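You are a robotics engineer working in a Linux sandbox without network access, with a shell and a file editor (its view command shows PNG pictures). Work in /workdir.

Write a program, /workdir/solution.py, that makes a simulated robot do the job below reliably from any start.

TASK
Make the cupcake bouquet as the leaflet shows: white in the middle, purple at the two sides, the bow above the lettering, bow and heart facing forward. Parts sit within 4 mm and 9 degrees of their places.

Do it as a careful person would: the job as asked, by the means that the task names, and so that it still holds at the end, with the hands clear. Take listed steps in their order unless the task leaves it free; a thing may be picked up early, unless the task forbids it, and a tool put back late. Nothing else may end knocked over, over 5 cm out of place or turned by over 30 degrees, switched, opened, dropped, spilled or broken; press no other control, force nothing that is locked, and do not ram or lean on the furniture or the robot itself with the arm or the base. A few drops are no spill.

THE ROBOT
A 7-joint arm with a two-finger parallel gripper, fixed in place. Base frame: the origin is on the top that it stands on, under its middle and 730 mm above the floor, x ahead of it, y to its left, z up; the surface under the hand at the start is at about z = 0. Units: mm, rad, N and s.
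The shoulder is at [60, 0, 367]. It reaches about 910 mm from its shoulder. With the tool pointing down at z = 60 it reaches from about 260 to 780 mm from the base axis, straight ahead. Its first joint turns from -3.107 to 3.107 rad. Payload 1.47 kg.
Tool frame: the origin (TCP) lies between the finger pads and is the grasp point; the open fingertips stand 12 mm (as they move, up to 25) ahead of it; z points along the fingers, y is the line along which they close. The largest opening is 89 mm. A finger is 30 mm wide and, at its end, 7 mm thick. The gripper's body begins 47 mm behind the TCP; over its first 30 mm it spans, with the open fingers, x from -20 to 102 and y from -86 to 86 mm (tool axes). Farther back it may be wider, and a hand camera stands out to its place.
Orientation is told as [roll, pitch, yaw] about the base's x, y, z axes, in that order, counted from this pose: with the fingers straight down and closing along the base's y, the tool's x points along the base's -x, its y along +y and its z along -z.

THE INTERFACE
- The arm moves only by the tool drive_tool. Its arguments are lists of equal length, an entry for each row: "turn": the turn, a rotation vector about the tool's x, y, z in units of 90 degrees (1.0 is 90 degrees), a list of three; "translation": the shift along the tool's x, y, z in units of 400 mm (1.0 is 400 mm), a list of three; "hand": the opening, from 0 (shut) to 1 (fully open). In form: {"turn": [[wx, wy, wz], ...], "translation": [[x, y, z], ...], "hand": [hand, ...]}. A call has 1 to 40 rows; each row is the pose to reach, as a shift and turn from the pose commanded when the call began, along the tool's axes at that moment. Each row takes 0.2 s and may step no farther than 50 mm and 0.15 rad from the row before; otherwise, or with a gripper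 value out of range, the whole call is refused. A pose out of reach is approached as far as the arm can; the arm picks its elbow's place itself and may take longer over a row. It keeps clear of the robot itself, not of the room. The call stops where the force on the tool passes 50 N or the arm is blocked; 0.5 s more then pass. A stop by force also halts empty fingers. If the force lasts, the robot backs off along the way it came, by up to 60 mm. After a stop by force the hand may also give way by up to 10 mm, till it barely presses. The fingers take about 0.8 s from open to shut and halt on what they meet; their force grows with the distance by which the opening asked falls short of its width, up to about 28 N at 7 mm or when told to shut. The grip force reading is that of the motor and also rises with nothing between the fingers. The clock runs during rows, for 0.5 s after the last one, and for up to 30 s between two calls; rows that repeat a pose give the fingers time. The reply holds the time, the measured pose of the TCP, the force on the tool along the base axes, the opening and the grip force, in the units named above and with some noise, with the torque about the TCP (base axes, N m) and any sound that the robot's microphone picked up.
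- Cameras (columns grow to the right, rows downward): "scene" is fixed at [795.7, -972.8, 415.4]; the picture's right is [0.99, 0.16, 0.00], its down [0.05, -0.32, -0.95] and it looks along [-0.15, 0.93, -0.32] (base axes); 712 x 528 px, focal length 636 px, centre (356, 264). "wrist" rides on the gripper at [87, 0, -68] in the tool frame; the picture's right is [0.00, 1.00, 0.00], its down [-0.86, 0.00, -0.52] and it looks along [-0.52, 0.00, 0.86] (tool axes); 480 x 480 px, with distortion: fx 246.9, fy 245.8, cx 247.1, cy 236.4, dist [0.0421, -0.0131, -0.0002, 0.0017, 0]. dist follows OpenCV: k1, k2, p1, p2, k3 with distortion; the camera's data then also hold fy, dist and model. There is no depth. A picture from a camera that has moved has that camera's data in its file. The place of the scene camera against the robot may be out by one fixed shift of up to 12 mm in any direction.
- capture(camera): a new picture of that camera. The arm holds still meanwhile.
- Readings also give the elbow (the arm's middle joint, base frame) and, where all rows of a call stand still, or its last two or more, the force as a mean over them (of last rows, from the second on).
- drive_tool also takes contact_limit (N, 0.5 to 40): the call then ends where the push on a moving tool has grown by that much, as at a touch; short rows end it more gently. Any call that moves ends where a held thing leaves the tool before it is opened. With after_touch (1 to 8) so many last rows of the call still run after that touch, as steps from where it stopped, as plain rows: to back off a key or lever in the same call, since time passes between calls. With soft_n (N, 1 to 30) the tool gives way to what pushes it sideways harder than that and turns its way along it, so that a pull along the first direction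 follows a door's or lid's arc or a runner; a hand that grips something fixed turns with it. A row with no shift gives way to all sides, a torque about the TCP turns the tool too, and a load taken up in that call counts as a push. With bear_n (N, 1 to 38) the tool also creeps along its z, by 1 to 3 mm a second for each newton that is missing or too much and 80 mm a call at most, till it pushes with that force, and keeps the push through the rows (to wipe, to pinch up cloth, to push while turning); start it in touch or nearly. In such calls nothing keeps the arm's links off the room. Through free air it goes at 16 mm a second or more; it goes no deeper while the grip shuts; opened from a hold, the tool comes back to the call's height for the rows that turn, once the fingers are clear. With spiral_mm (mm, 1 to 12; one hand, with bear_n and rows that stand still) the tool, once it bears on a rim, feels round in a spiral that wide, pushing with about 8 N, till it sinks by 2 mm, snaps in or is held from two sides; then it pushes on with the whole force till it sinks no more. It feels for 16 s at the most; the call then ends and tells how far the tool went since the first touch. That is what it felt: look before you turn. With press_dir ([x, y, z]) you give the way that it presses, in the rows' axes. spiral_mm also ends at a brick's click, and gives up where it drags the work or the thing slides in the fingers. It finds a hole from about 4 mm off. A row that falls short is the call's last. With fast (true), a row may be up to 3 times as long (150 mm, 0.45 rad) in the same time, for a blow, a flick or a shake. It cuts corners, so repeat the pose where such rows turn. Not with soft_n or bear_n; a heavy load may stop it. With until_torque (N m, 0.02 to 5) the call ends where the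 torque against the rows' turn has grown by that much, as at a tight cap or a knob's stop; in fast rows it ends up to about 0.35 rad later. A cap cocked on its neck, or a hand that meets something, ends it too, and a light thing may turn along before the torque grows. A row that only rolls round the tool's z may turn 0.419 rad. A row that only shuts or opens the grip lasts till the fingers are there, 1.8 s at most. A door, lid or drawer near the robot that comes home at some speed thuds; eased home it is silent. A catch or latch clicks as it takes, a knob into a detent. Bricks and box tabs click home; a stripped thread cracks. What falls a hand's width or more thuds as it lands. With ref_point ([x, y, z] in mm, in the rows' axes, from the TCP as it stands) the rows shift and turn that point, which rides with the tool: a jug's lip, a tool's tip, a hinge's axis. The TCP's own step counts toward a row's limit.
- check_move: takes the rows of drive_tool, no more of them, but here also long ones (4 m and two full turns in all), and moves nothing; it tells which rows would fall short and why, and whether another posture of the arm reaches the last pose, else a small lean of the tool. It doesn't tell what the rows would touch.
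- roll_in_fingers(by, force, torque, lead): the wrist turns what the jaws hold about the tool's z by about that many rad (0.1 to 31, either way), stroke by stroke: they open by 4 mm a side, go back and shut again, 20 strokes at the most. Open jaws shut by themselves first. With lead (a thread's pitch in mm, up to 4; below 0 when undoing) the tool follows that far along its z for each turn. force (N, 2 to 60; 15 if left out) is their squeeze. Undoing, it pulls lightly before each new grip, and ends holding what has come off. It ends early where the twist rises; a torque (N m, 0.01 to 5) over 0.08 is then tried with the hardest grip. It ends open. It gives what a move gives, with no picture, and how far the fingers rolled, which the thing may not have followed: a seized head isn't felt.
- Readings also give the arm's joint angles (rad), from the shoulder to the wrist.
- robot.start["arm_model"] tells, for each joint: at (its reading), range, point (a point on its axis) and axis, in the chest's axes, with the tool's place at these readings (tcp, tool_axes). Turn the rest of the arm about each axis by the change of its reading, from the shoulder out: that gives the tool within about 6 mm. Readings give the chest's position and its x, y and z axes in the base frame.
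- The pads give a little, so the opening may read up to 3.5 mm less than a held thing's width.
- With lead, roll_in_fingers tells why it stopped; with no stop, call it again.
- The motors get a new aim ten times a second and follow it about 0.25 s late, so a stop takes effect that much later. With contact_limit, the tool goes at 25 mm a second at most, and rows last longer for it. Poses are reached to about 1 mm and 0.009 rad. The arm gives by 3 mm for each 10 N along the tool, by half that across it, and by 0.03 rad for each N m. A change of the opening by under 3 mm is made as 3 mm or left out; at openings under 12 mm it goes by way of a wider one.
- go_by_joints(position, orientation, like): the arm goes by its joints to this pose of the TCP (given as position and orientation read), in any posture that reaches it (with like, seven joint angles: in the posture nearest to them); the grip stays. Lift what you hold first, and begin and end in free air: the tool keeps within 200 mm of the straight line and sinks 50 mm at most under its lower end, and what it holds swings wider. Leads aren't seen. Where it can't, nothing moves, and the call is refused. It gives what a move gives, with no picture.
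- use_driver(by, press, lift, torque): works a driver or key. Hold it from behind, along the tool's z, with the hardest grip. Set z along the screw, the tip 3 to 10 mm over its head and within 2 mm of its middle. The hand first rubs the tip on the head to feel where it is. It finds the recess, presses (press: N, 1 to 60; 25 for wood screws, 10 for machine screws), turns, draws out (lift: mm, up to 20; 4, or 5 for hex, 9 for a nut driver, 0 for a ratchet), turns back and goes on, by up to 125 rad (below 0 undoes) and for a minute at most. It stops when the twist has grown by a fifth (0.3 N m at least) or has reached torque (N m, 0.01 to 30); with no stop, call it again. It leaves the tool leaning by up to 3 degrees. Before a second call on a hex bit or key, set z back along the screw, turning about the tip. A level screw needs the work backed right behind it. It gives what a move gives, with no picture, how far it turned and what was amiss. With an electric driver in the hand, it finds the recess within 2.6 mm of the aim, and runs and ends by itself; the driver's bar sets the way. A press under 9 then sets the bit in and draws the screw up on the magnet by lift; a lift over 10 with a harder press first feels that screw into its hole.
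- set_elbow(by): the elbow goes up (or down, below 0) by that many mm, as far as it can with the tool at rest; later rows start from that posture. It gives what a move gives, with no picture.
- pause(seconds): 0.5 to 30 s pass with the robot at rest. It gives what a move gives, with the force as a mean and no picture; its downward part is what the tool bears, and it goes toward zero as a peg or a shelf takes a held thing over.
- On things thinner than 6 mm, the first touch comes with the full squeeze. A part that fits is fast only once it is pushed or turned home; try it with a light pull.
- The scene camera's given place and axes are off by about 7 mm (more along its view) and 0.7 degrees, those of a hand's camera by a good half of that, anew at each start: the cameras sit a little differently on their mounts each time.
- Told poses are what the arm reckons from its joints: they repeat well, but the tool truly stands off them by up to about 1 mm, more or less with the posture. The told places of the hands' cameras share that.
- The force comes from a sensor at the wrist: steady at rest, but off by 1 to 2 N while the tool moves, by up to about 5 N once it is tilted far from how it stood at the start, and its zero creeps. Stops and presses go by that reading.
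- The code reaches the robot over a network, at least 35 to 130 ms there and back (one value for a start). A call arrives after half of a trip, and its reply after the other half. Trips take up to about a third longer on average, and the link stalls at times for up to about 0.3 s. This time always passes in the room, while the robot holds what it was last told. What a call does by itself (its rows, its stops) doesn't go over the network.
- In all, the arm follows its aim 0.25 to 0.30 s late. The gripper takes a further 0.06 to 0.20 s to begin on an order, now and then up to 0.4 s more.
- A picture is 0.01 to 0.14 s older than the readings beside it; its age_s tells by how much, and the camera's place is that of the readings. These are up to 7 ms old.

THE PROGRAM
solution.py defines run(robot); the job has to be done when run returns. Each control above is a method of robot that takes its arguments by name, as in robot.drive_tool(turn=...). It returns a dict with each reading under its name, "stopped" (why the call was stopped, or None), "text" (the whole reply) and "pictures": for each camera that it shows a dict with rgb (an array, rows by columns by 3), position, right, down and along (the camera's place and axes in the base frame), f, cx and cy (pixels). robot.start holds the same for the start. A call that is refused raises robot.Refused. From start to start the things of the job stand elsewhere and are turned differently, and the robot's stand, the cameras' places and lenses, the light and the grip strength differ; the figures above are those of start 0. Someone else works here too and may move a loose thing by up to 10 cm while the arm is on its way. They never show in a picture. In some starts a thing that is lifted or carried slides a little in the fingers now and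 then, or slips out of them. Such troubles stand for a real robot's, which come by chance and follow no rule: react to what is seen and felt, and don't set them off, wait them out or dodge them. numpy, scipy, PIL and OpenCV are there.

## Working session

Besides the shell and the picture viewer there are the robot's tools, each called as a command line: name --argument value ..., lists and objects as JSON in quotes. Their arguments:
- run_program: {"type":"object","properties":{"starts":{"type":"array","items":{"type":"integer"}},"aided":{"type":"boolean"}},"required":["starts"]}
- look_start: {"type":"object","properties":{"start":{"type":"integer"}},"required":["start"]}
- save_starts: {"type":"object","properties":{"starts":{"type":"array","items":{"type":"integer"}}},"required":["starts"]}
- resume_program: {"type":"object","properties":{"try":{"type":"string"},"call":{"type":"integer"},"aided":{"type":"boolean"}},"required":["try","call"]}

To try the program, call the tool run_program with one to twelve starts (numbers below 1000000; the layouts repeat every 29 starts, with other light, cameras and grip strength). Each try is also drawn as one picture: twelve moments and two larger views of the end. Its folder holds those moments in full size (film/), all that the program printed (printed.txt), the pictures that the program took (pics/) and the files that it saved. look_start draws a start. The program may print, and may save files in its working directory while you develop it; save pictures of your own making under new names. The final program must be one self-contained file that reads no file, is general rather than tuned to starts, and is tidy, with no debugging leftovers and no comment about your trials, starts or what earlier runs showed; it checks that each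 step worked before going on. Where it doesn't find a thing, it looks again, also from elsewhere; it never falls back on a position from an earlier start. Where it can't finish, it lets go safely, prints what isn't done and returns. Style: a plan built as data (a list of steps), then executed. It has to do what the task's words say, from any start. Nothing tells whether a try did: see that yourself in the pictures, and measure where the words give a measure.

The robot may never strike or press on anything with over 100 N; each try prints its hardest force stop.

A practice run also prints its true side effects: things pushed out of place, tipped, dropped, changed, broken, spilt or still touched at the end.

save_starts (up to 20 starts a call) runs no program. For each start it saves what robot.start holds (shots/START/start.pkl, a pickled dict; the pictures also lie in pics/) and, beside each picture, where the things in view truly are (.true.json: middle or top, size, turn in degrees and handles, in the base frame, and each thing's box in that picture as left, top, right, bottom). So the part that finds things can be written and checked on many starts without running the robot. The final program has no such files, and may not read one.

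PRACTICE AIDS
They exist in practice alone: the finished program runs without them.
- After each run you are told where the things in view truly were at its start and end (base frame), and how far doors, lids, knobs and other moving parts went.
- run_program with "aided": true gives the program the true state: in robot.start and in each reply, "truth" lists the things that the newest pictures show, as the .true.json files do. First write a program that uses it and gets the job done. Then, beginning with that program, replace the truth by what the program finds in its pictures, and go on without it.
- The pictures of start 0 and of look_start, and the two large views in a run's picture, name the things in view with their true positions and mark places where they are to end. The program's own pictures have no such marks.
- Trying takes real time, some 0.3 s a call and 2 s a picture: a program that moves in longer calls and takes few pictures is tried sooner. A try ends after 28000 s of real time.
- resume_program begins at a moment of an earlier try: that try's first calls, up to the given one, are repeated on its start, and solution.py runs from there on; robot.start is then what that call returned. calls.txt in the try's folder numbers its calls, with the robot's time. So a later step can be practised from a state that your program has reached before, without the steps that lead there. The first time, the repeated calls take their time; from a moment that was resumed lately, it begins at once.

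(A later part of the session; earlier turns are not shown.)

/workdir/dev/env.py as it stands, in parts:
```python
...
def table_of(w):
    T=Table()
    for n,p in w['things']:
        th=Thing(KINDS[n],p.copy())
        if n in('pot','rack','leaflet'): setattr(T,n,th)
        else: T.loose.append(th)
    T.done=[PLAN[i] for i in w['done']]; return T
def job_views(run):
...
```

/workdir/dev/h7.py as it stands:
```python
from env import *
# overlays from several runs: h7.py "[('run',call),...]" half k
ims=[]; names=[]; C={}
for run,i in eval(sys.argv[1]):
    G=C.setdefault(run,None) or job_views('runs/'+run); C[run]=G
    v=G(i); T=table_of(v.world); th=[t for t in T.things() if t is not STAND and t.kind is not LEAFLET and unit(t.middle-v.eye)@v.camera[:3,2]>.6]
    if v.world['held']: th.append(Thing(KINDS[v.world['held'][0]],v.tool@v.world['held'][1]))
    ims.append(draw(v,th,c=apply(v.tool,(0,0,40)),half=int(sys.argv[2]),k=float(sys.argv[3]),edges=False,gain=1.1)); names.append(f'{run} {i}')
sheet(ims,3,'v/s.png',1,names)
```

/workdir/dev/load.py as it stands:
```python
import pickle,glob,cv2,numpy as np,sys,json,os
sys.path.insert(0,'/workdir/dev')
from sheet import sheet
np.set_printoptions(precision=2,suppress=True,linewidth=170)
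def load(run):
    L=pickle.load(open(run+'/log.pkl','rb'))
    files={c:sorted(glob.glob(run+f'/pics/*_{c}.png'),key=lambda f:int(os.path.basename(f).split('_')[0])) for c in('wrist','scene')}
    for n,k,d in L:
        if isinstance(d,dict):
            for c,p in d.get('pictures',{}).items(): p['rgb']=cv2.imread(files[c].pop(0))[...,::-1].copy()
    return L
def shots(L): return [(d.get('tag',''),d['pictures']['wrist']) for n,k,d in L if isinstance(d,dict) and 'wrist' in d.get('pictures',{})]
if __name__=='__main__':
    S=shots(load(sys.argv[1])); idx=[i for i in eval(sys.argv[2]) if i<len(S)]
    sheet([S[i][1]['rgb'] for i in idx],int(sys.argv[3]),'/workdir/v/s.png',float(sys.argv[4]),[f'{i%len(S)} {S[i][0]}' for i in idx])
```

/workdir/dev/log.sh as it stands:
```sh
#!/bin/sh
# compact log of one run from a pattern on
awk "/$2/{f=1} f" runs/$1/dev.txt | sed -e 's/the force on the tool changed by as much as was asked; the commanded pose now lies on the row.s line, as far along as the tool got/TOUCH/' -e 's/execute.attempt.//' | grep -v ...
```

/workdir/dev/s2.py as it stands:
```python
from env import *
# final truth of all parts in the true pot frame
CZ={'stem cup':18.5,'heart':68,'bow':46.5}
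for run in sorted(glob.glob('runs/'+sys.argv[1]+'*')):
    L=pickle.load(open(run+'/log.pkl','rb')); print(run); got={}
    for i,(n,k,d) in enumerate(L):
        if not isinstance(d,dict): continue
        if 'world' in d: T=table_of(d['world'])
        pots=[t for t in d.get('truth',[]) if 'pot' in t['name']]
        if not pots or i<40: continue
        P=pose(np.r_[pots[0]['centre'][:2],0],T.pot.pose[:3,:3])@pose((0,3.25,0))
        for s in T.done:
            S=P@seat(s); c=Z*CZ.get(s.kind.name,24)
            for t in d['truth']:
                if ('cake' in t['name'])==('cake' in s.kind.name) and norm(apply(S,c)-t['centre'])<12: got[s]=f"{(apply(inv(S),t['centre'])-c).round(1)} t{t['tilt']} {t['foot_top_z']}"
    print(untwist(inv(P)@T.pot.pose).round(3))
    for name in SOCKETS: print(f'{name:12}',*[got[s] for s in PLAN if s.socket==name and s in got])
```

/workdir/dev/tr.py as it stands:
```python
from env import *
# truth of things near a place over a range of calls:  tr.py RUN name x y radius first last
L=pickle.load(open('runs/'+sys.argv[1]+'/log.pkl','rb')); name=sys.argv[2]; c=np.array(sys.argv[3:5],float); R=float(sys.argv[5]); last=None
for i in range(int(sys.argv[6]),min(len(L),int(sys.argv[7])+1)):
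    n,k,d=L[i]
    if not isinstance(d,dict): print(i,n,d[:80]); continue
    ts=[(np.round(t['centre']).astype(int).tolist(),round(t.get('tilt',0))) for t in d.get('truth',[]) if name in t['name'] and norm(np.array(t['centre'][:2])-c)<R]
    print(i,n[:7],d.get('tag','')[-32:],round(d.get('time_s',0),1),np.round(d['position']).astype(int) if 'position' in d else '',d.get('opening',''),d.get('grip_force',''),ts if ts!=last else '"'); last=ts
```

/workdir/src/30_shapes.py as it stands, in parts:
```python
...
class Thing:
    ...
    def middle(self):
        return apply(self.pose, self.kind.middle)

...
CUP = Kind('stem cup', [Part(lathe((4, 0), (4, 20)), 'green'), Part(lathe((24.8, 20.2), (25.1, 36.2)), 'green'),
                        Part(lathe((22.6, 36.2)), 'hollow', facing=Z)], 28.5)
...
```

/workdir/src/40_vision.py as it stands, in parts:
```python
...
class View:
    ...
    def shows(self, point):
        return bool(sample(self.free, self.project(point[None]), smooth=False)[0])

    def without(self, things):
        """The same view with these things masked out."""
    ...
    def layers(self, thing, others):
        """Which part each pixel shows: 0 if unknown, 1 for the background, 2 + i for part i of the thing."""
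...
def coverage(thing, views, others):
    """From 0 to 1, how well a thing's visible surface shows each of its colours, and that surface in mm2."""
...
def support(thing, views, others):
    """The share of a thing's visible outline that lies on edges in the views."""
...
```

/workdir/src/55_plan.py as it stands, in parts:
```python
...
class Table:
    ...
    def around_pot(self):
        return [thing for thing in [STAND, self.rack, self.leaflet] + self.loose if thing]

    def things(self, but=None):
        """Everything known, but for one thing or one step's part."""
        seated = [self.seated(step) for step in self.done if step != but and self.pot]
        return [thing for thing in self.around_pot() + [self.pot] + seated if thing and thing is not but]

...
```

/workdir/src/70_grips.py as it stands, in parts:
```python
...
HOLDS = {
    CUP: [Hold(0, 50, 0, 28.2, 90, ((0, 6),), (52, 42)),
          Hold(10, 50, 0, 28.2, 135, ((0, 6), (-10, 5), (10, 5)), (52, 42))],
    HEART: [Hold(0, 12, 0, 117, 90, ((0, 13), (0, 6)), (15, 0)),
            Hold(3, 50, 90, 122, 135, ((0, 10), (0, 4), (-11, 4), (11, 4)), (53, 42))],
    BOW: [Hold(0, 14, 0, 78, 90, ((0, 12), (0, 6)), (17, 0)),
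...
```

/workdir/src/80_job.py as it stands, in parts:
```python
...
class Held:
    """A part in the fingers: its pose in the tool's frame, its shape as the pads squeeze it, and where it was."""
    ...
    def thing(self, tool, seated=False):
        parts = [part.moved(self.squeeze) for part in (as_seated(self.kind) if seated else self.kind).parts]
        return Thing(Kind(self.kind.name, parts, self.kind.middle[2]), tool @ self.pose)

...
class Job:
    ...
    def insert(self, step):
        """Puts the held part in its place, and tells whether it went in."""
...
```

run_program --starts '[43,60,61,62,63,64,65,66,67,68,69,70]' --aided true

```text
start 43: the program ran to its end; ended at 688 s after 495 calls; force stops 0; side effects: none; picture: runs/045_start43/film.png
truly, at the start (base frame, mm): bouquet pot middle [405.0, -31.0, 59.0], turned -135.0 degrees; green stem cup middle [595.0, 361.0, 19.0], turned 149.0 degrees; green stem cup middle [678.0, 137.0, 29.0], turned -112.0 degrees; green stem cup middle [747.0, 110.0, 29.0], turned -112.0 degrees; green stem cup middle [652.0, 73.0, 29.0], turned -112.0 degrees; green stem cup middle [626.0, 8.0, 29.0], turned -112.0 degrees; green stem cup middle [662.0, -53.0, 15.0], turned -1.0 degrees; green stem cup middle [721.0, 45.0, 29.0], turned -112.0 degrees; white rose cupcake middle [209.0, -167.0, 28.0], turned 131.0 degrees; purple rose cupcake middle [273.0, -365.0, 24.0], turned 43.0 degrees; pink rose cupcake middle [261.0, -120.0, 28.0], turned -135.0 degrees; pink rose cupcake middle [104.0, -259.0, 28.0], turned -88.0 degrees; purple rose cupcake middle [493.0, -139.0, 24.0], turned -149.0 degrees; pink rose cupcake middle [156.0, -213.0, 28.0], turned 6.0 degrees; pink rose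 cupcake middle [287.0, -203.0, 28.0], turned 145.0 degrees; pink bow pick middle [773.0, 175.0, 55.0], turned -112.0 degrees
truly, at the end (base frame, mm): bouquet pot middle [405.0, -31.0, 59.0], turned -135.0 degrees; green stem cup middle [360.0, -81.0, 99.0], turned 157.0 degrees; green stem cup middle [471.0, -50.0, 99.0], turned -92.0 degrees; green stem cup middle [407.0, -33.0, 117.0], turned -69.0 degrees; green stem cup middle [454.0, 14.0, 99.0], turned -139.0 degrees; green stem cup middle [425.0, -98.0, 99.0], turned 169.0 degrees; green stem cup middle [343.0, -17.0, 99.0], turned 63.0 degrees; green stem cup middle [389.0, 31.0, 99.0], turned -171.0 degrees; white rose cupcake middle [408.0, -34.0, 145.0], turned 150.0 degrees; purple rose cupcake middle [351.0, -90.0, 124.0], turned 122.0 degrees; pink rose cupcake middle [386.0, 44.0, 124.0], turned -29.0 degrees; pink rose cupcake middle [429.0, -111.0, 124.0], turned 30.0 degrees; purple rose cupcake middle [463.0, 23.0, 124.0], turned -87.0 degrees; pink rose cupcake middle [330.0, -14.0, 124.0], turned 85.0 degrees; pink rose cupcake middle [484.0, -54.0, 124.0], turned -136.0 degrees; pink bow pick middle [339.0, 36.0, 112.0], turned 44.0 degrees

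start 60: the program ran to its end; ended at 608 s after 428 calls; force stops 0; side effects: none; picture: runs/045_start60/film.png
truly, at the start (base frame, mm): bouquet pot middle [382.0, -235.0, 59.0], turned 3.0 degrees; green stem cup middle [830.0, -281.0, 27.0], turned -180.0 degrees; green stem cup middle [720.0, -234.0, 20.0], turned -59.0 degrees; green stem cup middle [562.0, -514.0, 19.0], turned -9.0 degrees; green stem cup middle [637.0, -256.0, 29.0], turned 174.0 degrees; green stem cup middle [536.0, -207.0, 19.0], turned -38.0 degrees; green stem cup middle [560.0, -322.0, 29.0], turned 174.0 degrees; green stem cup middle [569.0, -435.0, 19.0], turned 156.0 degrees; white rose cupcake middle [125.0, -209.0, 28.0], turned 112.0 degrees; purple rose cupcake middle [28.0, -427.0, 24.0], turned -106.0 degrees; pink rose cupcake middle [190.0, -183.0, 28.0], turned -154.0 degrees; pink rose cupcake middle [-5.0, -262.0, 28.0], turned -107.0 degrees; purple rose cupcake middle [218.0, -251.0, 28.0], turned -60.0 degrees; pink rose cupcake middle [60.0, -236.0, 28.0], turned -13.0 degrees; pink rose cupcake middle [153.0, -278.0, 28.0], turned 34.0 degrees; pink bow pick middle [769.0, -344.0, 55.0], turned 174.0 degrees
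truly, at the end (base frame, mm): bouquet pot middle [382.0, -235.0, 59.0], turned 3.0 degrees; green stem cup middle [382.0, -231.0, 117.0], turned 60.0 degrees; green stem cup middle [418.0, -287.0, 99.0], turned -119.0 degrees; green stem cup middle [352.0, -291.0, 99.0], turned -23.0 degrees; green stem cup middle [412.0, -173.0, 99.0], turned 175.0 degrees; green stem cup middle [448.0, -228.0, 99.0], turned -29.0 degrees; green stem cup middle [346.0, -176.0, 99.0], turned -138.0 degrees; green stem cup middle [316.0, -235.0, 99.0], turned -172.0 degrees; white rose cupcake middle [382.0, -232.0, 145.0], turned 146.0 degrees; purple rose cupcake middle [302.0, -236.0, 124.0], turned -32.0 degrees; pink rose cupcake middle [425.0, -299.0, 124.0], turned -148.0 degrees; pink rose cupcake middle [418.0, -161.0, 124.0], turned 0.0 degrees; purple rose cupcake middle [462.0, -228.0, 124.0], turned -14.0 degrees; pink rose cupcake middle [345.0, -303.0, 124.0], turned 78.0 degrees; pink rose cupcake middle [339.0, -164.0, 124.0], turned 117.0 degrees; pink bow pick middle [387.0, -328.0, 112.0], turned -177.0 degrees

start 61: the program ran to its end; ended at 694 s after 470 calls; force stops 0; side effects: none; picture: runs/045_start61/film.png
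truly, at the start (base frame, mm): bouquet pot middle [346.0, 301.0, 59.0], turned -90.0 degrees; green stem cup middle [136.0, 638.0, 19.0], turned -1.0 degrees; green stem cup middle [293.0, 607.0, 29.0], turned -93.0 degrees; green stem cup middle [367.0, 604.0, 29.0], turned -93.0 degrees; green stem cup middle [103.0, 475.0, 19.0], turned 69.0 degrees; green stem cup middle [187.0, 359.0, 19.0], turned -68.0 degrees; green stem cup middle [416.0, 456.0, 16.0], turned 137.0 degrees; green stem cup middle [364.0, 534.0, 29.0], turned -93.0 degrees; white rose cupcake middle [244.0, 52.0, 28.0], turned 175.0 degrees; purple rose cupcake middle [339.0, -56.0, 28.0], turned -139.0 degrees; pink rose cupcake middle [250.0, 121.0, 28.0], turned -91.0 degrees; pink rose cupcake middle [232.0, -88.0, 28.0], turned -44.0 degrees; purple rose cupcake middle [372.0, 144.0, 27.0], turned 95.0 degrees; pink rose cupcake middle [238.0, -18.0, 28.0], turned 50.0 degrees; pink rose cupcake middle [317.0, 45.0, 28.0], turned 97.0 degrees; pink bow pick middle [370.0, 674.0, 55.0], turned -93.0 degrees
truly, at the end (base frame, mm): bouquet pot middle [346.0, 301.0, 59.0], turned -90.0 degrees; green stem cup middle [407.0, 268.0, 99.0], turned -46.0 degrees; green stem cup middle [292.0, 334.0, 99.0], turned -32.0 degrees; green stem cup middle [292.0, 268.0, 99.0], turned 76.0 degrees; green stem cup middle [349.0, 368.0, 99.0], turned 65.0 degrees; green stem cup middle [350.0, 235.0, 99.0], turned -80.0 degrees; green stem cup middle [350.0, 302.0, 117.0], turned 84.0 degrees; green stem cup middle [407.0, 335.0, 99.0], turned -62.0 degrees; white rose cupcake middle [350.0, 302.0, 145.0], turned -129.0 degrees; purple rose cupcake middle [350.0, 221.0, 124.0], turned -126.0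 degrees; pink rose cupcake middle [419.0, 262.0, 124.0], turned -134.0 degrees; pink rose cupcake middle [280.0, 342.0, 124.0], turned 72.0 degrees; purple rose cupcake middle [348.0, 381.0, 124.0], turned 172.0 degrees; pink rose cupcake middle [281.0, 261.0, 124.0], turned 98.0 degrees; pink rose cupcake middle [419.0, 341.0, 124.0], turned 170.0 degrees; pink bow pick middle [252.0, 300.0, 112.0], turned 90.0 degrees

start 62: the program ran to its end; ended at 641 s after 481 calls; force stops 0; side effects: none; picture: runs/045_start62/film.png
truly, at the start (base frame, mm): bouquet pot middle [317.0, 241.0, 59.0], turned -79.0 degrees; green stem cup middle [158.0, 710.0, 27.0], turned 109.0 degrees; green stem cup middle [109.0, 639.0, 20.0], turned -135.0 degrees; green stem cup middle [196.0, 551.0, 29.0], turned -105.0 degrees; green stem cup middle [91.0, 546.0, 27.0], turned -34.0 degrees; green stem cup middle [160.0, 274.0, 19.0], turned 88.0 degrees; green stem cup middle [321.0, 385.0, 19.0], turned 178.0 degrees; green stem cup middle [349.0, 466.0, 19.0], turned -129.0 degrees; purple rose cupcake middle [267.0, -73.0, 28.0], turned -130.0 degrees; pink rose cupcake middle [66.0, 247.0, 24.0], turned 154.0 degrees; purple rose cupcake middle [261.0, 66.0, 28.0], turned 11.0 degrees; pink rose cupcake middle [264.0, -4.0, 28.0], turned 105.0 degrees; pink bow pick middle [214.0, 619.0, 55.0], turned -105.0 degrees; red heart pick middle [234.0, 691.0, 76.0], turned -105.0 degrees; stem board middle [161.0, 560.0, 15.0], turned -105.0 degrees
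truly, at the end (base frame, mm): bouquet pot middle [317.0, 241.0, 59.0], turned -79.0 degrees; green stem cup middle [308.0, 306.0, 99.0], turned 92.0 degrees; green stem cup middle [321.0, 241.0, 117.0], turned -150.0 degrees; green stem cup middle [371.0, 284.0, 99.0], turned -106.0 degrees; green stem cup middle [270.0, 198.0, 99.0], turned -76.0 degrees; green stem cup middle [258.0, 263.0, 99.0], turned 72.0 degrees; green stem cup middle [333.0, 176.0, 99.0], turned 149.0 degrees; green stem cup middle [383.0, 219.0, 99.0], turned -132.0 degrees; white rose cupcake middle [322.0, 242.0, 145.0], turned -103.0 degrees; purple rose cupcake middle [306.0, 320.0, 124.0], turned -38.0 degrees; pink rose cupcake middle [396.0, 215.0, 124.0], turned 113.0 degrees; pink rose cupcake middle [382.0, 293.0, 124.0], turned -62.0 degrees; purple rose cupcake middle [335.0, 163.0, 124.0], turned 5.0 degrees; pink rose cupcake middle [259.0, 189.0, 124.0], turned 145.0 degrees; pink rose cupcake middle [245.0, 268.0, 124.0], turned 162.0 degrees; pink bow pick middle [225.0, 223.0, 112.0], turned 101.0 degrees

start 63: the program ran to its end; ended at 610 s after 446 calls; force stops 0; side effects: none; picture: runs/045_start63/film.png
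truly, at the start (base frame, mm): bouquet pot middle [356.0, -272.0, 59.0], turned -176.0 degrees; green stem cup middle [710.0, -181.0, 29.0], turned -180.0 degrees; green stem cup middle [640.0, -181.0, 29.0], turned -180.0 degrees; green stem cup middle [531.0, -426.0, 19.0], turned -64.0 degrees; green stem cup middle [570.0, -181.0, 29.0], turned -180.0 degrees; green stem cup middle [475.0, -62.0, 19.0], turned -159.0 degrees; green stem cup middle [473.0, -238.0, 20.0], turned -105.0 degrees; green stem cup middle [570.0, -255.0, 29.0], turned -180.0 degrees; white rose cupcake middle [101.0, -250.0, 28.0], turned 115.0 degrees; purple rose cupcake middle [69.0, -347.0, 28.0], turned 162.0 degrees; pink rose cupcake middle [344.0, -114.0, 24.0], turned 72.0 degrees; pink rose cupcake middle [-26.0, -309.0, 28.0], turned -104.0 degrees; purple rose cupcake middle [196.0, -288.0, 28.0], turned -57.0 degrees; pink rose cupcake middle [38.0, -280.0, 28.0], turned -10.0 degrees; pink rose cupcake middle [132.0, -317.0, 28.0], turned 37.0 degrees; pink bow pick middle [710.0, -255.0, 55.0], turned -180.0 degrees
truly, at the end (base frame, mm): bouquet pot middle [346.0, -345.0, 59.0], turned -177.0 degrees; green stem cup middle [346.0, -348.0, 117.0], turned 91.0 degrees; green stem cup middle [383.0, -403.0, 99.0], turned -175.0 degrees; green stem cup middle [316.0, -407.0, 99.0], turned -63.0 degrees; green stem cup middle [376.0, -289.0, 99.0], turned 135.0 degrees; green stem cup middle [310.0, -292.0, 99.0], turned -123.0 degrees; green stem cup middle [280.0, -352.0, 99.0], turned -164.0 degrees; green stem cup middle [412.0, -344.0, 99.0], turned 148.0 degrees; white rose cupcake middle [346.0, -349.0, 145.0], turned 147.0 degrees; purple rose cupcake middle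 [427.0, -344.0, 124.0], turned -102.0 degrees; pink rose cupcake middle [309.0, -419.0, 124.0], turned 66.0 degrees; pink rose cupcake middle [382.0, -277.0, 124.0], turned -11.0 degrees; purple rose cupcake middle [267.0, -353.0, 124.0], turned -8.0 degrees; pink rose cupcake middle [302.0, -281.0, 124.0], turned 69.0 degrees; pink rose cupcake middle [390.0, -415.0, 124.0], turned 143.0 degrees; pink bow pick middle [341.0, -251.0, 112.0], turned 3.0 degrees

start 64: the program ran to its end; ended at 757 s after 509 calls; force stops 0; side effects: none; picture: runs/045_start64/film.png
truly, at the start (base frame, mm): bouquet pot middle [463.0, -109.0, 59.0], turned -120.0 degrees; green stem cup middle [576.0, 279.0, 19.0], turned 52.0 degrees; green stem cup middle [406.0, 211.0, 19.0], turned -82.0 degrees; green stem cup middle [694.0, 162.0, 27.0], turned -31.0 degrees; green stem cup middle [604.0, 104.0, 29.0], turned -136.0 degrees; green stem cup middle [555.0, 55.0, 29.0], turned -136.0 degrees; green stem cup middle [606.0, 2.0, 29.0], turned -136.0 degrees; green stem cup middle [699.0, 16.0, 16.0], turned -149.0 degrees; white rose cupcake middle [165.0, -195.0, 28.0], turned 131.0 degrees; purple rose cupcake middle [306.0, -371.0, 24.0], turned -61.0 degrees; pink rose cupcake middle [217.0, -149.0, 28.0], turned -135.0 degrees; pink rose cupcake middle [59.0, -287.0, 28.0], turned -88.0 degrees; purple rose cupcake middle [295.0, -225.0, 28.0], turned 87.0 degrees; pink rose cupcake middle [112.0, -241.0, 28.0], turned 6.0 degrees; pink rose cupcake middle [213.0, -251.0, 28.0], turned 53.0 degrees; pink bow pick middle [756.0, 149.0, 55.0], turned -136.0 degrees
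truly, at the end (base frame, mm): bouquet pot middle [443.0, -26.0, 59.0], turned -124.0 degrees; green stem cup middle [409.0, -83.0, 99.0], turned -124.0 degrees; green stem cup middle [417.0, 32.0, 99.0], turned -99.0 degrees; green stem cup middle [446.0, -28.0, 117.0], turned 25.0 degrees; green stem cup middle [512.0, -32.0, 99.0], turned -91.0 degrees; green stem cup middle [476.0, -87.0, 99.0], turned 153.0 degrees; green stem cup middle [483.0, 27.0, 99.0], turned -173.0 degrees; green stem cup middle [380.0, -23.0, 99.0], turned -12.0 degrees; white rose cupcake middle [446.0, -29.0, 145.0], turned 130.0 degrees; purple rose cupcake middle [490.0, 39.0, 124.0], turned 20.0 degrees; pink rose cupcake middle [366.0, -22.0, 124.0], turned -134.0 degrees; pink rose cupcake middle [482.0, -99.0, 124.0], turned 29.0 degrees; purple rose cupcake middle [401.0, -94.0, 124.0], turned 63.0 degrees; pink rose cupcake middle [410.0, 44.0, 124.0], turned 172.0 degrees; pink rose cupcake middle [526.0, -32.0, 124.0], turned 48.0 degrees; pink bow pick middle [365.0, 26.0, 112.0], turned 56.0 degrees

start 65: the program ran to its end; ended at 591 s after 429 calls; force stops 0; side effects: none; picture: runs/045_start65/film.png
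truly, at the start (base frame, mm): bouquet pot middle [339.0, 144.0, 59.0], turned -121.0 degrees; green stem cup middle [608.0, 414.0, 29.0], turned -125.0 degrees; green stem cup middle [567.0, 357.0, 29.0], turned -125.0 degrees; green stem cup middle [699.0, 198.0, 19.0], turned -161.0 degrees; green stem cup middle [527.0, 300.0, 29.0], turned -125.0 degrees; green stem cup middle [486.0, 242.0, 29.0], turned -125.0 degrees; green stem cup middle [478.0, -3.0, 19.0], turned 3.0 degrees; green stem cup middle [646.0, 122.0, 19.0], turned 18.0 degrees; white rose cupcake middle [216.0, -87.0, 28.0], turned 126.0 degrees; purple rose cupcake middle [185.0, -229.0, 28.0], turned -144.0 degrees; pink rose cupcake middle [273.0, -46.0, 28.0], turned -140.0 degrees; pink rose cupcake middle [102.0, -168.0, 28.0], turned -93.0 degrees; purple rose cupcake middle [539.0, -78.0, 24.0], turned 150.0 degrees; pink rose cupcake middle [159.0, -127.0, 28.0], turned 1.0 degrees; pink rose cupcake middle [311.0, -128.0, 28.0], turned 174.0 degrees; pink bow pick middle [668.0, 371.0, 55.0], turned -125.0 degrees
truly, at the end (base frame, mm): bouquet pot middle [339.0, 144.0, 59.0], turned -121.0 degrees; green stem cup middle [341.0, 142.0, 117.0], turned 142.0 degrees; green stem cup middle [375.0, 199.0, 99.0], turned -85.0 degrees; green stem cup middle [307.0, 85.0, 99.0], turned -50.0 degrees; green stem cup middle [374.0, 84.0, 99.0], turned -163.0 degrees; green stem cup middle [309.0, 200.0, 99.0], turned -116.0 degrees; green stem cup middle [275.0, 143.0, 99.0], turned 64.0 degrees; green stem cup middle [408.0, 141.0, 99.0], turned 52.0 degrees; white rose cupcake middle [342.0, 143.0, 145.0], turned -174.0 degrees; purple rose cupcake middle [301.0, 73.0, 124.0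], turned -6.0 degrees; pink rose cupcake middle [380.0, 72.0, 124.0], turned -163.0 degrees; pink rose cupcake middle [301.0, 211.0, 124.0], turned 50.0 degrees; purple rose cupcake middle [382.0, 211.0, 124.0], turned -134.0 degrees; pink rose cupcake middle [261.0, 143.0, 124.0], turned 146.0 degrees; pink rose cupcake middle [421.0, 140.0, 124.0], turned -87.0 degrees; pink bow pick middle [258.0, 192.0, 112.0], turned 59.0 degrees

start 66: the program ran to its end; ended at 700 s after 501 calls; force stops 0; side effects: none; picture: runs/045_start66/film.png
truly, at the start (base frame, mm): bouquet pot middle [403.0, 106.0, 59.0], turned 82.0 degrees; green stem cup middle [307.0, 569.0, 27.0], turned -34.0 degrees; green stem cup middle [98.0, 359.0, 19.0], turned 149.0 degrees; green stem cup middle [404.0, 444.0, 29.0], turned -83.0 degrees; green stem cup middle [338.0, 365.0, 29.0], turned -83.0 degrees; green stem cup middle [249.0, 180.0, 19.0], turned -118.0 degrees; green stem cup middle [420.0, 305.0, 29.0], turned -83.0 degrees; green stem cup middle [412.0, 374.0, 29.0], turned -83.0 degrees; white rose cupcake middle [183.0, -107.0, 28.0], turned 179.0 degrees; purple rose cupcake middle [509.0, -223.0, 24.0], turned 129.0 degrees; pink rose cupcake middle [184.0, -37.0, 28.0], turned -87.0 degrees; pink rose cupcake middle [181.0, -247.0, 28.0], turned -40.0 degrees; purple rose cupcake middle [258.0, -38.0, 28.0], turned 7.0 degrees; pink rose cupcake middle [182.0, -177.0, 28.0], turned 54.0 degrees; pink rose cupcake middle [438.0, -84.0, 24.0], turned 175.0 degrees; pink bow pick middle [395.0, 513.0, 55.0], turned -83.0 degrees
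truly, at the end (base frame, mm): bouquet pot middle [403.0, 106.0, 59.0], turned 82.0 degrees; green stem cup middle [409.0, 172.0, 99.0], turned -53.0 degrees; green stem cup middle [461.0, 131.0, 99.0], turned 5.0 degrees; green stem cup middle [452.0, 65.0, 99.0], turned -134.0 degrees; green stem cup middle [338.0, 82.0, 99.0], turned -110.0 degrees; green stem cup middle [400.0, 107.0, 117.0], turned -155.0 degrees; green stem cup middle [347.0, 147.0, 99.0], turned -124.0 degrees; green stem cup middle [390.0, 41.0, 99.0], turned 140.0 degrees; white rose cupcake middle [401.0, 107.0, 145.0], turned -142.0 degrees; purple rose cupcake middle [388.0, 27.0, 124.0], turned 12.0 degrees; pink rose cupcake middle [473.0, 136.0, 124.0], turned -111.0 degrees; pink rose cupcake middle [326.0, 77.0, 124.0], turned 32.0 degrees; purple rose cupcake middle [411.0, 185.0, 124.0], turned 10.0 degrees; pink rose cupcake middle [463.0, 57.0, 124.0], turned 153.0 degrees; pink rose cupcake middle [337.0, 156.0, 124.0], turned -119.0 degrees; pink bow pick middle [496.0, 92.0, 112.0], turned -98.0 degrees

start 67: the program ran to its end; ended at 601 s after 431 calls; force stops 0; side effects: none; picture: runs/045_start67/film.png
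truly, at the start (base frame, mm): bouquet pot middle [459.0, -31.0, 59.0], turned 37.0 degrees; green stem cup middle [664.0, 306.0, 29.0], turned -137.0 degrees; green stem cup middle [612.0, 258.0, 29.0], turned -137.0 degrees; green stem cup middle [793.0, 21.0, 19.0], turned 86.0 degrees; green stem cup middle [561.0, 210.0, 29.0], turned -137.0 degrees; green stem cup middle [510.0, 162.0, 29.0], turned -137.0 degrees; green stem cup middle [560.0, 108.0, 29.0], turned -137.0 degrees; green stem cup middle [641.0, 47.0, 19.0], turned -127.0 degrees; white rose cupcake middle [232.0, -147.0, 28.0], turned 140.0 degrees; purple rose cupcake middle [355.0, -421.0, 24.0], turned -42.0 degrees; pink rose cupcake middle [277.0, -93.0, 28.0], turned -126.0 degrees; pink rose cupcake middle [143.0, -255.0, 28.0], turned -79.0 degrees; purple rose cupcake middle [350.0, -126.0, 28.0], turned 61.0 degrees; pink rose cupcake middle [187.0, -201.0, 28.0], turned 15.0 degrees; pink rose cupcake middle [438.0, -236.0, 24.0], turned -106.0 degrees; pink bow pick middle [714.0, 251.0, 55.0], turned -137.0 degrees
truly, at the end (base frame, mm): bouquet pot middle [459.0, -31.0, 59.0], turned 37.0 degrees; green stem cup middle [518.0, -54.0, 99.0], turned -169.0 degrees; green stem cup middle [465.0, -94.0, 99.0], turned 160.0 degrees; green stem cup middle [456.0, -28.0, 117.0], turned 136.0 degrees; green stem cup middle [448.0, 38.0, 99.0], turned -171.0 degrees; green stem cup middle [404.0, -69.0, 99.0], turned -177.0 degrees; green stem cup middle [395.0, -3.0, 99.0], turned -71.0 degrees; green stem cup middle [509.0, 12.0, 99.0], turned -117.0 degrees; white rose cupcake middle [456.0, -28.0, 145.0], turned -153.0 degrees; purple rose cupcake middle [520.0, 20.0, 124.0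], turned 50.0 degrees; pink rose cupcake middle [531.0, -59.0, 124.0], turned 22.0 degrees; pink rose cupcake middle [445.0, 51.0, 124.0], turned 23.0 degrees; purple rose cupcake middle [393.0, -77.0, 124.0], turned 146.0 degrees; pink rose cupcake middle [468.0, -108.0, 124.0], turned 114.0 degrees; pink rose cupcake middle [383.0, 2.0, 124.0], turned -4.0 degrees; pink bow pick middle [516.0, -105.0, 112.0], turned -142.0 degrees

start 68: the program ran to its end; ended at 599 s after 423 calls; force stops 0; side effects: none; picture: runs/045_start68/film.png
truly, at the start (base frame, mm): bouquet pot middle [466.0, -189.0, 59.0], turned 176.0 degrees; green stem cup middle [701.0, -86.0, 19.0], turned 19.0 degrees; green stem cup middle [740.0, -181.0, 29.0], turned -180.0 degrees; green stem cup middle [740.0, -255.0, 29.0], turned -180.0 degrees; green stem cup middle [670.0, -181.0, 29.0], turned -180.0 degrees; green stem cup middle [600.0, -181.0, 29.0], turned -180.0 degrees; green stem cup middle [600.0, -255.0, 29.0], turned -180.0 degrees; green stem cup middle [559.0, -353.0, 19.0], turned 117.0 degrees; white rose cupcake middle [194.0, -248.0, 28.0], turned 63.0 degrees; purple rose cupcake middle [98.0, -283.0, 28.0], turned 110.0 degrees; pink rose cupcake middle [376.0, -43.0, 24.0], turned 7.0 degrees; pink rose cupcake middle [69.0, -185.0, 28.0], turned -156.0 degrees; purple rose cupcake middle [222.0, -346.0, 28.0], turned -109.0 degrees; pink rose cupcake middle [131.0, -217.0, 28.0], turned -62.0 degrees; pink rose cupcake middle [160.0, -314.0, 28.0], turned -15.0 degrees; pink bow pick middle [810.0, -255.0, 55.0], turned -180.0 degrees
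truly, at the end (base frame, mm): bouquet pot middle [466.0, -189.0, 59.0], turned 176.0 degrees; green stem cup middle [532.0, -197.0, 99.0], turned 32.0 degrees; green stem cup middle [437.0, -133.0, 99.0], turned 77.0 degrees; green stem cup middle [466.0, -192.0, 117.0], turned -128.0 degrees; green stem cup middle [503.0, -137.0, 99.0], turned 146.0 degrees; green stem cup middle [429.0, -248.0, 99.0], turned 131.0 degrees; green stem cup middle [400.0, -188.0, 99.0], turned -153.0 degrees; green stem cup middle [495.0, -252.0, 99.0], turned 157.0 degrees; white rose cupcake middle [467.0, -192.0, 145.0], turned 72.0 degrees; purple rose cupcake middle [386.0, -187.0, 124.0], turned 93.0 degrees; pink rose cupcake middle [422.0, -259.0, 124.0], turned -21.0 degrees; pink rose cupcake middle [431.0, -120.0, 124.0], turned -54.0 degrees; purple rose cupcake middle [546.0, -197.0, 124.0], turned -104.0 degrees; pink rose cupcake middle [510.0, -126.0, 124.0], turned -36.0 degrees; pink rose cupcake middle [501.0, -264.0, 124.0], turned 96.0 degrees; pink bow pick middle [473.0, -96.0, 112.0], turned -4.0 degrees

start 69: the program ran to its end; ended at 712 s after 479 calls; force stops 0; side effects: none; picture: runs/045_start69/film.png
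truly, at the start (base frame, mm): bouquet pot middle [442.0, -74.0, 59.0], turned -135.0 degrees; green stem cup middle [726.0, 307.0, 15.0], turned 149.0 degrees; green stem cup middle [475.0, 322.0, 19.0], turned 139.0 degrees; green stem cup middle [721.0, 113.0, 29.0], turned -133.0 degrees; green stem cup middle [396.0, 229.0, 19.0], turned -72.0 degrees; green stem cup middle [265.0, 89.0, 19.0], turned -51.0 degrees; green stem cup middle [638.0, -21.0, 20.0], turned 138.0 degrees; green stem cup middle [645.0, 111.0, 24.0], turned 20.0 degrees; white rose cupcake middle [175.0, -172.0, 28.0], turned 148.0 degrees; purple rose cupcake middle [230.0, -316.0, 26.0], turned -115.0 degrees; pink rose cupcake middle [211.0, -112.0, 28.0], turned -118.0 degrees; pink rose cupcake middle [101.0, -291.0, 28.0], turned -71.0 degrees; purple rose cupcake middle [292.0, -127.0, 28.0], turned -23.0 degrees; pink rose cupcake middle [138.0, -232.0, 28.0], turned 23.0 degrees; pink rose cupcake middle [417.0, -243.0, 24.0], turned -7.0 degrees; pink bow pick middle [769.0, 164.0, 55.0], turned -133.0 degrees
truly, at the end (base frame, mm): bouquet pot middle [442.0, -74.0, 59.0], turned -135.0 degrees; green stem cup middle [380.0, -60.0, 99.0], turned -107.0 degrees; green stem cup middle [398.0, -124.0, 99.0], turned 32.0 degrees; green stem cup middle [462.0, -141.0, 99.0], turned -146.0 degrees; green stem cup middle [509.0, -93.0, 99.0], turned -44.0 degrees; green stem cup middle [491.0, -29.0, 99.0], turned -128.0 degrees; green stem cup middle [427.0, -13.0, 99.0], turned -14.0 degrees; green stem cup middle [445.0, -77.0, 117.0], turned 171.0 degrees; white rose cupcake middle [445.0, -76.0, 145.0], turned 121.0 degrees; purple rose cupcake middle [500.0, -20.0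, 124.0], turned -36.0 degrees; pink rose cupcake middle [367.0, -56.0, 124.0], turned -34.0 degrees; pink rose cupcake middle [466.0, -154.0, 124.0], turned 55.0 degrees; purple rose cupcake middle [389.0, -133.0, 124.0], turned 31.0 degrees; pink rose cupcake middle [424.0, 1.0, 124.0], turned 150.0 degrees; pink rose cupcake middle [523.0, -96.0, 124.0], turned 70.0 degrees; pink bow pick middle [376.0, -9.0, 112.0], turned 45.0 degrees

start 70: the program ran to its end; ended at 584 s after 432 calls; force stops 0; side effects: none; picture: runs/045_start70/film.png
truly, at the start (base frame, mm): bouquet pot middle [470.0, -49.0, 59.0], turned 53.0 degrees; green stem cup middle [553.0, 379.0, 19.0], turned -124.0 degrees; green stem cup middle [477.0, 203.0, 19.0], turned -93.0 degrees; green stem cup middle [668.0, 166.0, 29.0], turned -135.0 degrees; green stem cup middle [566.0, 169.0, 29.0], turned -135.0 degrees; green stem cup middle [517.0, 119.0, 29.0], turned -135.0 degrees; green stem cup middle [643.0, -23.0, 19.0], turned 29.0 degrees; green stem cup middle [619.0, 117.0, 29.0], turned -135.0 degrees; white rose cupcake middle [223.0, -130.0, 28.0], turned 145.0 degrees; purple rose cupcake middle [258.0, -375.0, 24.0], turned 50.0 degrees; pink rose cupcake middle [262.0, -72.0, 28.0], turned -121.0 degrees; pink rose cupcake middle [152.0, -310.0, 26.0], turned -112.0 degrees; purple rose cupcake middle [301.0, -144.0, 28.0], turned 74.0 degrees; pink rose cupcake middle [183.0, -187.0, 28.0], turned 20.0 degrees; pink rose cupcake middle [406.0, -228.0, 24.0], turned -124.0 degrees; pink bow pick middle [718.0, 216.0, 55.0], turned -135.0 degrees
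truly, at the end (base frame, mm): bouquet pot middle [470.0, -49.0, 59.0], turned 53.0 degrees; green stem cup middle [428.0, -100.0, 99.0], turned 139.0 degrees; green stem cup middle [402.0, -39.0, 99.0], turned -167.0 degrees; green stem cup middle [468.0, -47.0, 117.0], turned -68.0 degrees; green stem cup middle [494.0, -108.0, 99.0], turned -131.0 degrees; green stem cup middle [442.0, 14.0, 99.0], turned -144.0 degrees; green stem cup middle [508.0, 6.0, 99.0], turned 53.0 degrees; green stem cup middle [534.0, -55.0, 99.0], turned -95.0 degrees; white rose cupcake middle [470.0, -47.0, 145.0], turned 158.0 degrees; purple rose cupcake middle [419.0, -111.0, 124.0], turned 47.0 degrees; pink rose cupcake middle [548.0, -57.0, 124.0], turned -108.0 degrees; pink rose cupcake middle [389.0, -37.0, 124.0], turned 6.0 degrees; purple rose cupcake middle [516.0, 17.0, 124.0], turned 94.0 degrees; pink rose cupcake middle [498.0, -121.0, 124.0], turned 122.0 degrees; pink rose cupcake middle [437.0, 27.0, 124.0], turned 23.0 degrees; pink bow pick middle [545.0, -106.0, 112.0], turned -127.0 degrees
```

```bash
cd /workdir; cat runs/045*/printed.txt; for d in runs/045*; do grep -h "RAISED\|STOP\|seat heart\|seat bow\|NOTE" $d/dev.txt | grep -v "take .*RAISED\|approach .*RAISED\|insert .*RAISED\|attempt.*Lost\|resists\|lower_into/slide.*as much\|lift NOTE" | awk '/seat (heart|bow)/ && !/NOTE/ {if($4==3) printf "%s %s t%s r%s | ",$2,$6,$8,$9; next} {print substr($0,1,120)}' | sed "s/^/${d#*start} /"; echo; done; python3 dev/s2.py 045 | tail -14 | cut -c1-200
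```

```text
43    held 0.30 48.4 16.8 [0.3  0.06 0.31] [-0.1  -0.25  0.1 ] NOTE
43 261 STOP execute/attempt/fetch/take/withdraw/slide stopped in row 1: the held thing left the tool; the commanded pose is
43 309 STOP execute/attempt/fetch/take/withdraw/slide stopped in row 5: the held thing left the tool; the commanded pose is
43    held 0.00 43.1 0.2 [5.09 0.   3.43] [ 0.  0. -0.] NOTE
43 c310 p99 measure_held [] RAISED Lost('the pink cupcake is not where it was')
43 340 STOP execute/attempt/fetch/take/withdraw/slide stopped in row 1: the held thing left the tool; the commanded pose is
43    seat pink cupcake front right 1 score 0.74 tilt 3.7 4.0 [ 2.73 -2.82 -1.46] NOTE
43    held 0.63 44.0 1.6 [-0.11  0.2   4.02] [ 0.08 -3.03 -0.01] NOTE
43 472 STOP execute/attempt/insert/slide stopped in row 3: the force on the tool changed by as much as was asked; the comma
43 heart 0.70 t0.3 r1.0 | bow 0.59 t2.3 r2.3 | 
60    held 0.30 44.4 2.1 [0.42 0.02 0.44] [-0.02 -0.23  0.01] NOTE
60 heart 0.55 t2.2 r2.2 | bow 0.67 t0.2 r0.3 | 
61 213 STOP execute/attempt/fetch/take/withdraw/slide stopped in row 1: the held thing left the tool; the commanded pose is
61 309 STOP execute/attempt/fetch/take/close_on/grip stopped in row 1: the held thing left the tool; the commanded pose is 
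61 c356 p110 sight [<white cupcake [244.2  51.8  32. ] t1.7> [V]] RAISED Lost('the white cupcake is not where it was')
61    on pot NOTE white cupcake 0.0009099699794043015 [ -0.    0.  148.5] [-0. -0.  1.]
61 heart 0.72 t1.2 r1.2 | bow 0.69 t0.4 r0.5 | 
62    held 0.81 47.5 19.2 [-3.77 -0.04 -0.79] [-0.13 -2.37  0.03] NOTE
62    held 0.30 44.4 2.3 [0.41 0.05 0.43] [-0.01  0.11  0.  ] NOTE
62 261 STOP execute/attempt/fetch/take/withdraw/slide stopped in row 1: the held thing left the tool; the commanded pose is
62    held 0.54 43.7 1.2 [-2.08  0.14  4.36] [-0.04  2.63  0.02] NOTE
62 heart 0.69 t0.7 r0.7 | bow 0.61 t0.9 r1.0 | 
63 c55 p23 locate_seat [stem cup@right [V V]] RAISED Lost('the pot is not where it was')
63    held 0.65 44.5 1.4 [-3.37 -0.07  2.57] [ 0.03 -6.53  0.03] NOTE
63    held 0.23 44.5 1.4 [ 0.15 -0.01  0.15] [-0.    0.29 -0.  ] NOTE
63    held 0.64 44.5 1.2 [ 4.05  0.03 -4.53] [ 0.05 13.87 -0.05] NOTE
63    held 0.33 44.5 2.3 [0.58 0.07 0.6 ] [ 0.    0.44 -0.  ] NOTE
63 heart 0.73 t0.0 r0.1 | bow 0.65 t1.4 r1.5 | 
64 c48 p19 locate_seat [stem cup@right [V]] RAISED Lost('the pot is not where it was')
64 c88 p37 inspect_pot [] RAISED Trouble('the pot was not found')
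64    held 0.27 48.4 25.2 [0.27 0.04 0.28] [-0.06 -0.5   0.06] NOTE
64 c251 p88 attempt [purple cupcake@left] RAISED Trouble('the purple cupcake has shifted')
64 285 STOP execute/attempt/fetch/take/close_on/grip stopped in row 1: the held thing left the tool; the commanded pose is 
64    seat purple cupcake right 1 score 0.79 tilt 1.8 2.2 [-3.19 -0.31 -2.54] NOTE
64 414 STOP execute/attempt/fetch/take/withdraw/slide stopped in row 1: the held thing left the tool; the commanded pose is
64 heart 0.69 t0.6 r0.8 | bow 0.65 t0.7 r0.7 | 
65 heart 0.73 t2.5 r2.5 | bow 0.67 t1.3 r1.4 | 
66    held 0.58 44.5 2.2 [-3.69  0.15  3.52] [ 0.06 -4.76 -0.01] NOTE
66 c340 p104 sight [<pink cupcake [184.9 -35.4  33.1] t1.4> [V]] RAISED Lost('the pink cupcake is not where it was')
66    on pot NOTE bow 1.130448724026602e-05 [   0.   -115.4   136.82] [ 0.59 -0.08  0.8 ]
66 391 STOP execute/attempt/fetch/set_aside/put_down/let_down/slide stopped in row 36: the force on the tool changed by as 
66 heart 0.64 t0.6 r0.6 | bow 0.67 t0.6 r0.6 | 
67    held 0.60 44.0 2.4 [-0.48  0.3   4.06] [-0.03  1.24  0.01] NOTE
67 heart 0.57 t1.3 r1.3 | bow 0.68 t0.7 r0.8 | 
68 c262 p86 sight [<pink cupcake [375.7 -42.5  27.9] t3.0> [V]] RAISED Lost('the pink cupcake is not where it was')
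68 300 STOP execute/attempt/fetch/take/close_on/grip stopped in row 1: the held thing left the tool; the commanded pose is 
68 heart 0.76 t0.3 r0.3 | bow 0.71 t1.0 r1.0 | 
69 c189 p66 attempt [stem cup@middle] RAISED Trouble('the stem cup cannot be gripped')
69 heart 0.71 t0.5 r0.6 | bow 0.66 t1.5 r1.5 | 
70 202 STOP execute/attempt/fetch/take/close_on/grip stopped in row 1: the held thing left the tool; the commanded pose is 
70 c273 p87 attempt [pink cupcake@back right] RAISED Trouble('the pink cupcake has shifted')
70 282 STOP execute/attempt/fetch/take/close_on/grip stopped in row 1: the held thing left the tool; the commanded pose is 
70    seat pink cupcake back right 1 score 0.50 tilt 6.6 6.6 [ 0.14 -1.72  4.1 ] NOTE
70 heart 0.72 t1.5 r1.6 | bow 0.69 t0.4 r0.4 | 
middle       [ 1.1 -0.   1. ] t0 [98.0, 135.0] [0.4 0.7 0.5] t0 [121.0, 169.0]
back        
front        [-0.  -0.4 -0. ] t38 [71.0, 153.0]
runs/045_start70
[ 0.55 -0.93  0.23 -0.   -0.    0.  ]
right        [-0.7 -0.8  0.9] t26 [72.0, 127.0] [-0.6 -3.   0.8] t26 [87.0, 161.0]
back right   [-0.4  0.3  0.8] t25 [69.0, 129.0] [-0.8 -2.1  0.8] t25 [92.0, 157.0]
back left    [0.6 0.4 0.6] t25 [69.0, 130.0] [ 0.3 -1.4  0.3] t25 [90.0, 159.0]
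left         [ 1.2 -0.3  0.6] t26 [71.0, 127.0] [ 0.8 -3.1  0.7] t26 [91.0, 157.0]
front left   [ 1.1 -1.2  0.7] t26 [68.0, 131.0] [-0.2 -3.5  0.6] t26 [90.0, 158.0]
front right  [ 0.1 -1.6  1. ] t26 [72.0, 127.0] [-0.2 -4.5  1. ] t26 [89.0, 159.0]
middle       [-1.  -0.3  1. ] t0 [98.0, 135.0] [-2.8 -1.5  0.5] t0 [121.0, 169.0]
back        
front        [-0.1 -2.6  0.8] t38 [71.0, 153.0]
```

```bash
cd /workdir && dev/log.sh 045_start64 c48 30 210 | grep -v "^ *held"; python3 dev/tr.py 045_start64 pot 450 -60 200 46 100 | grep capture | cut -c1-110 | awk '{print $1,$3,$5,$6,$7}' | tr '\n' ';' | cut -c1-1500
```

```text
   pot 0.0 [-0.  0. -0.  0. -0. -0.]
c48 p19 locate_seat [stem cup@right [V]] RAISED Lost('the pot is not where it was')
c48 p19 insert [stem cup@right] RAISED Lost('the pot is not where it was')
c48 p19 attempt [stem cup@right] RAISED Lost('the pot is not where it was')
c62 p25 find_missing [pot [ 466.06 -110.38   80.61]] -> None (1.5s)
c75 p31 find_missing [pot [ 466.06 -110.38   80.61]] -> None (1.7s)
c88 p37 find_missing [pot [ 466.06 -110.38   80.61]] -> None (1.2s)
c88 p37 inspect_pot [] RAISED Trouble('the pot was not found')
   pot 0.86 [-0.09  0.46 -0.04  0.   -0.   -0.06]
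   pot 0.85 [-0.02  0.44 -0.08  0.01  0.   -0.03]
c98 p40 insert [stem cup@right] -> True (0.3s)
   seat stem cup right 1 score 0.87 tilt 1.5 1.6 [ 0.52 -0.26  0.44] 
c99 p41 check_seat [stem cup@right [V]] -> None (0.0s)
   grip cost 2.5 w 50 open 66 lean -0 [ 0.1   0.41  0.01  2.14 -0.01  0.58 -1.36]
c103 p42 sight [<stem cup [554.6  55.2  39.3] t0.0> [V]] -> 0.83 (0.1s)
c106 p43 sight [<stem cup [554.5  54.8  38.5] t0.1> [V V]] -> 0.85 (0.2s)
   pot 0.83 [ 0.07  0.52 -0.08 -0.01  0.   -0.03]
   pot 0.83 [-0.1   0.46 -0.01  0.01  0.01  0.02]
c123 p47 insert [stem cup@back right] -> True (0.4s)
   seat stem cup back right 1 score 0.84 tilt 2.0 2.0 [ 0.53 -0.72  0.77] 
c124 p48 check_seat [stem cup@back right [V]] -> None (0.0s)
   grip cost 1.7 w 50 open 66 lean -0 [ 0.21  0.58 -0.01  1.85 -0.04  0.74  0.03]
c127 p49 sight [<stem cup [604.2 103.9  38.4] t0.0> [V]] -> 0.74 (0.1s)
48 cute/attempt/insert/measure_held "  ;51 ute/recover/inspect_pot/views_of "  ;53 ute/recover/inspect_pot/views_of "  ;56 ute/recover/inspect_pot/views_of "  ;58 nspect_pot/find_missing/views_of "  ;60 nspect_pot/find_missing/views_of "  ;62 nspect_pot/find_missing/views_of "  ;64 ute/recover/inspect_pot/views_of "  ;66 ute/recover/inspect_pot/views_of "  ;69 ute/recover/inspect_pot/views_of "  ;71 nspect_pot/find_missing/views_of "  ;73 nspect_pot/find_missing/views_of "  ;75 nspect_pot/find_missing/views_of "  ;77 ute/recover/inspect_pot/views_of "  ;79 ute/recover/inspect_pot/views_of "  ;82 ute/recover/inspect_pot/views_of "  ;84 nspect_pot/find_missing/views_of "  ;86 nspect_pot/find_missing/views_of "  ;88 nspect_pot/find_missing/views_of "  ;91 cute/attempt/insert/measure_held "  ;93 cute/attempt/insert/measure_held "  ;96 t/insert/lower_into/measure_held "  ;99 execute/attempt "  ;
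```

```bash
cd /workdir && python3 dev/h7.py "[('045_start64',i) for i in (51,53,56,64,66,69)]" 240 0.9; cat > /tmp/a.py <<'E'
import sys; sys.path.insert(0,'dev')
from env import *
G=job_views('runs/045_start64')
for i in (51,53,56,64,66,69):
    v=G(i); T=table_of(v.world); H=Held(Thing(CUP,np.eye(4)),HOLDS[CUP][0],v.world['held'][1],v.op); v=v.without([H.thing(v.tool)])
    print(i,T.pot.middle.round(),v.shows(T.pot.middle),np.round(coverage(T.pot,[v],T.things(but=T.pot)),2),round(support(T.pot,[v],T.around_pot()),2))
    c=v.layers(T.pot,[]); px=v.rgb[c==3]; hsv=cv2.cvtColor(px[None].astype(np.float32),cv2.COLOR_RGB2HSV)[0]; print(np.percentile(hsv,[10,50,90],axis=0).T.round(2).tolist())
print(G.lens.cast)
E
python3 /tmp/a.py | cut -c1-200
```

```text
51 [ 466. -110.   81.] True [    0.15 12793.19] 0.02
[[17.19, 41.65, 97.39], [0.01, 0.03, 0.39], [78.89, 125.1, 153.96]]
53 [ 466. -110.   81.] True [    0.27 12789.76] 0.03
[[21.61, 89.29, 127.22], [0.01, 0.19, 0.4], [75.44, 111.51, 149.35]]
56 [ 466. -110.   81.] True [    0.11 12620.11] 0.0
[[14.34, 39.86, 91.46], [0.01, 0.02, 0.39], [86.06, 118.68, 136.71]]
64 [ 466. -110.   81.] True [    0.15 12694.41] 0.01
[[17.48, 42.13, 99.91], [0.01, 0.03, 0.39], [76.17, 121.41, 149.69]]
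66 [ 466. -110.   81.] True [    0.26 12711.71] 0.02
[[22.08, 89.32, 127.15], [0.01, 0.21, 0.4], [82.59, 120.39, 161.83]]
69 [ 466. -110.   81.] True [    0.11 12774.78] 0.0
[[15.31, 39.92, 90.97], [0.01, 0.02, 0.39], [92.07, 126.21, 145.17]]
[1.03 1.   0.97]
```

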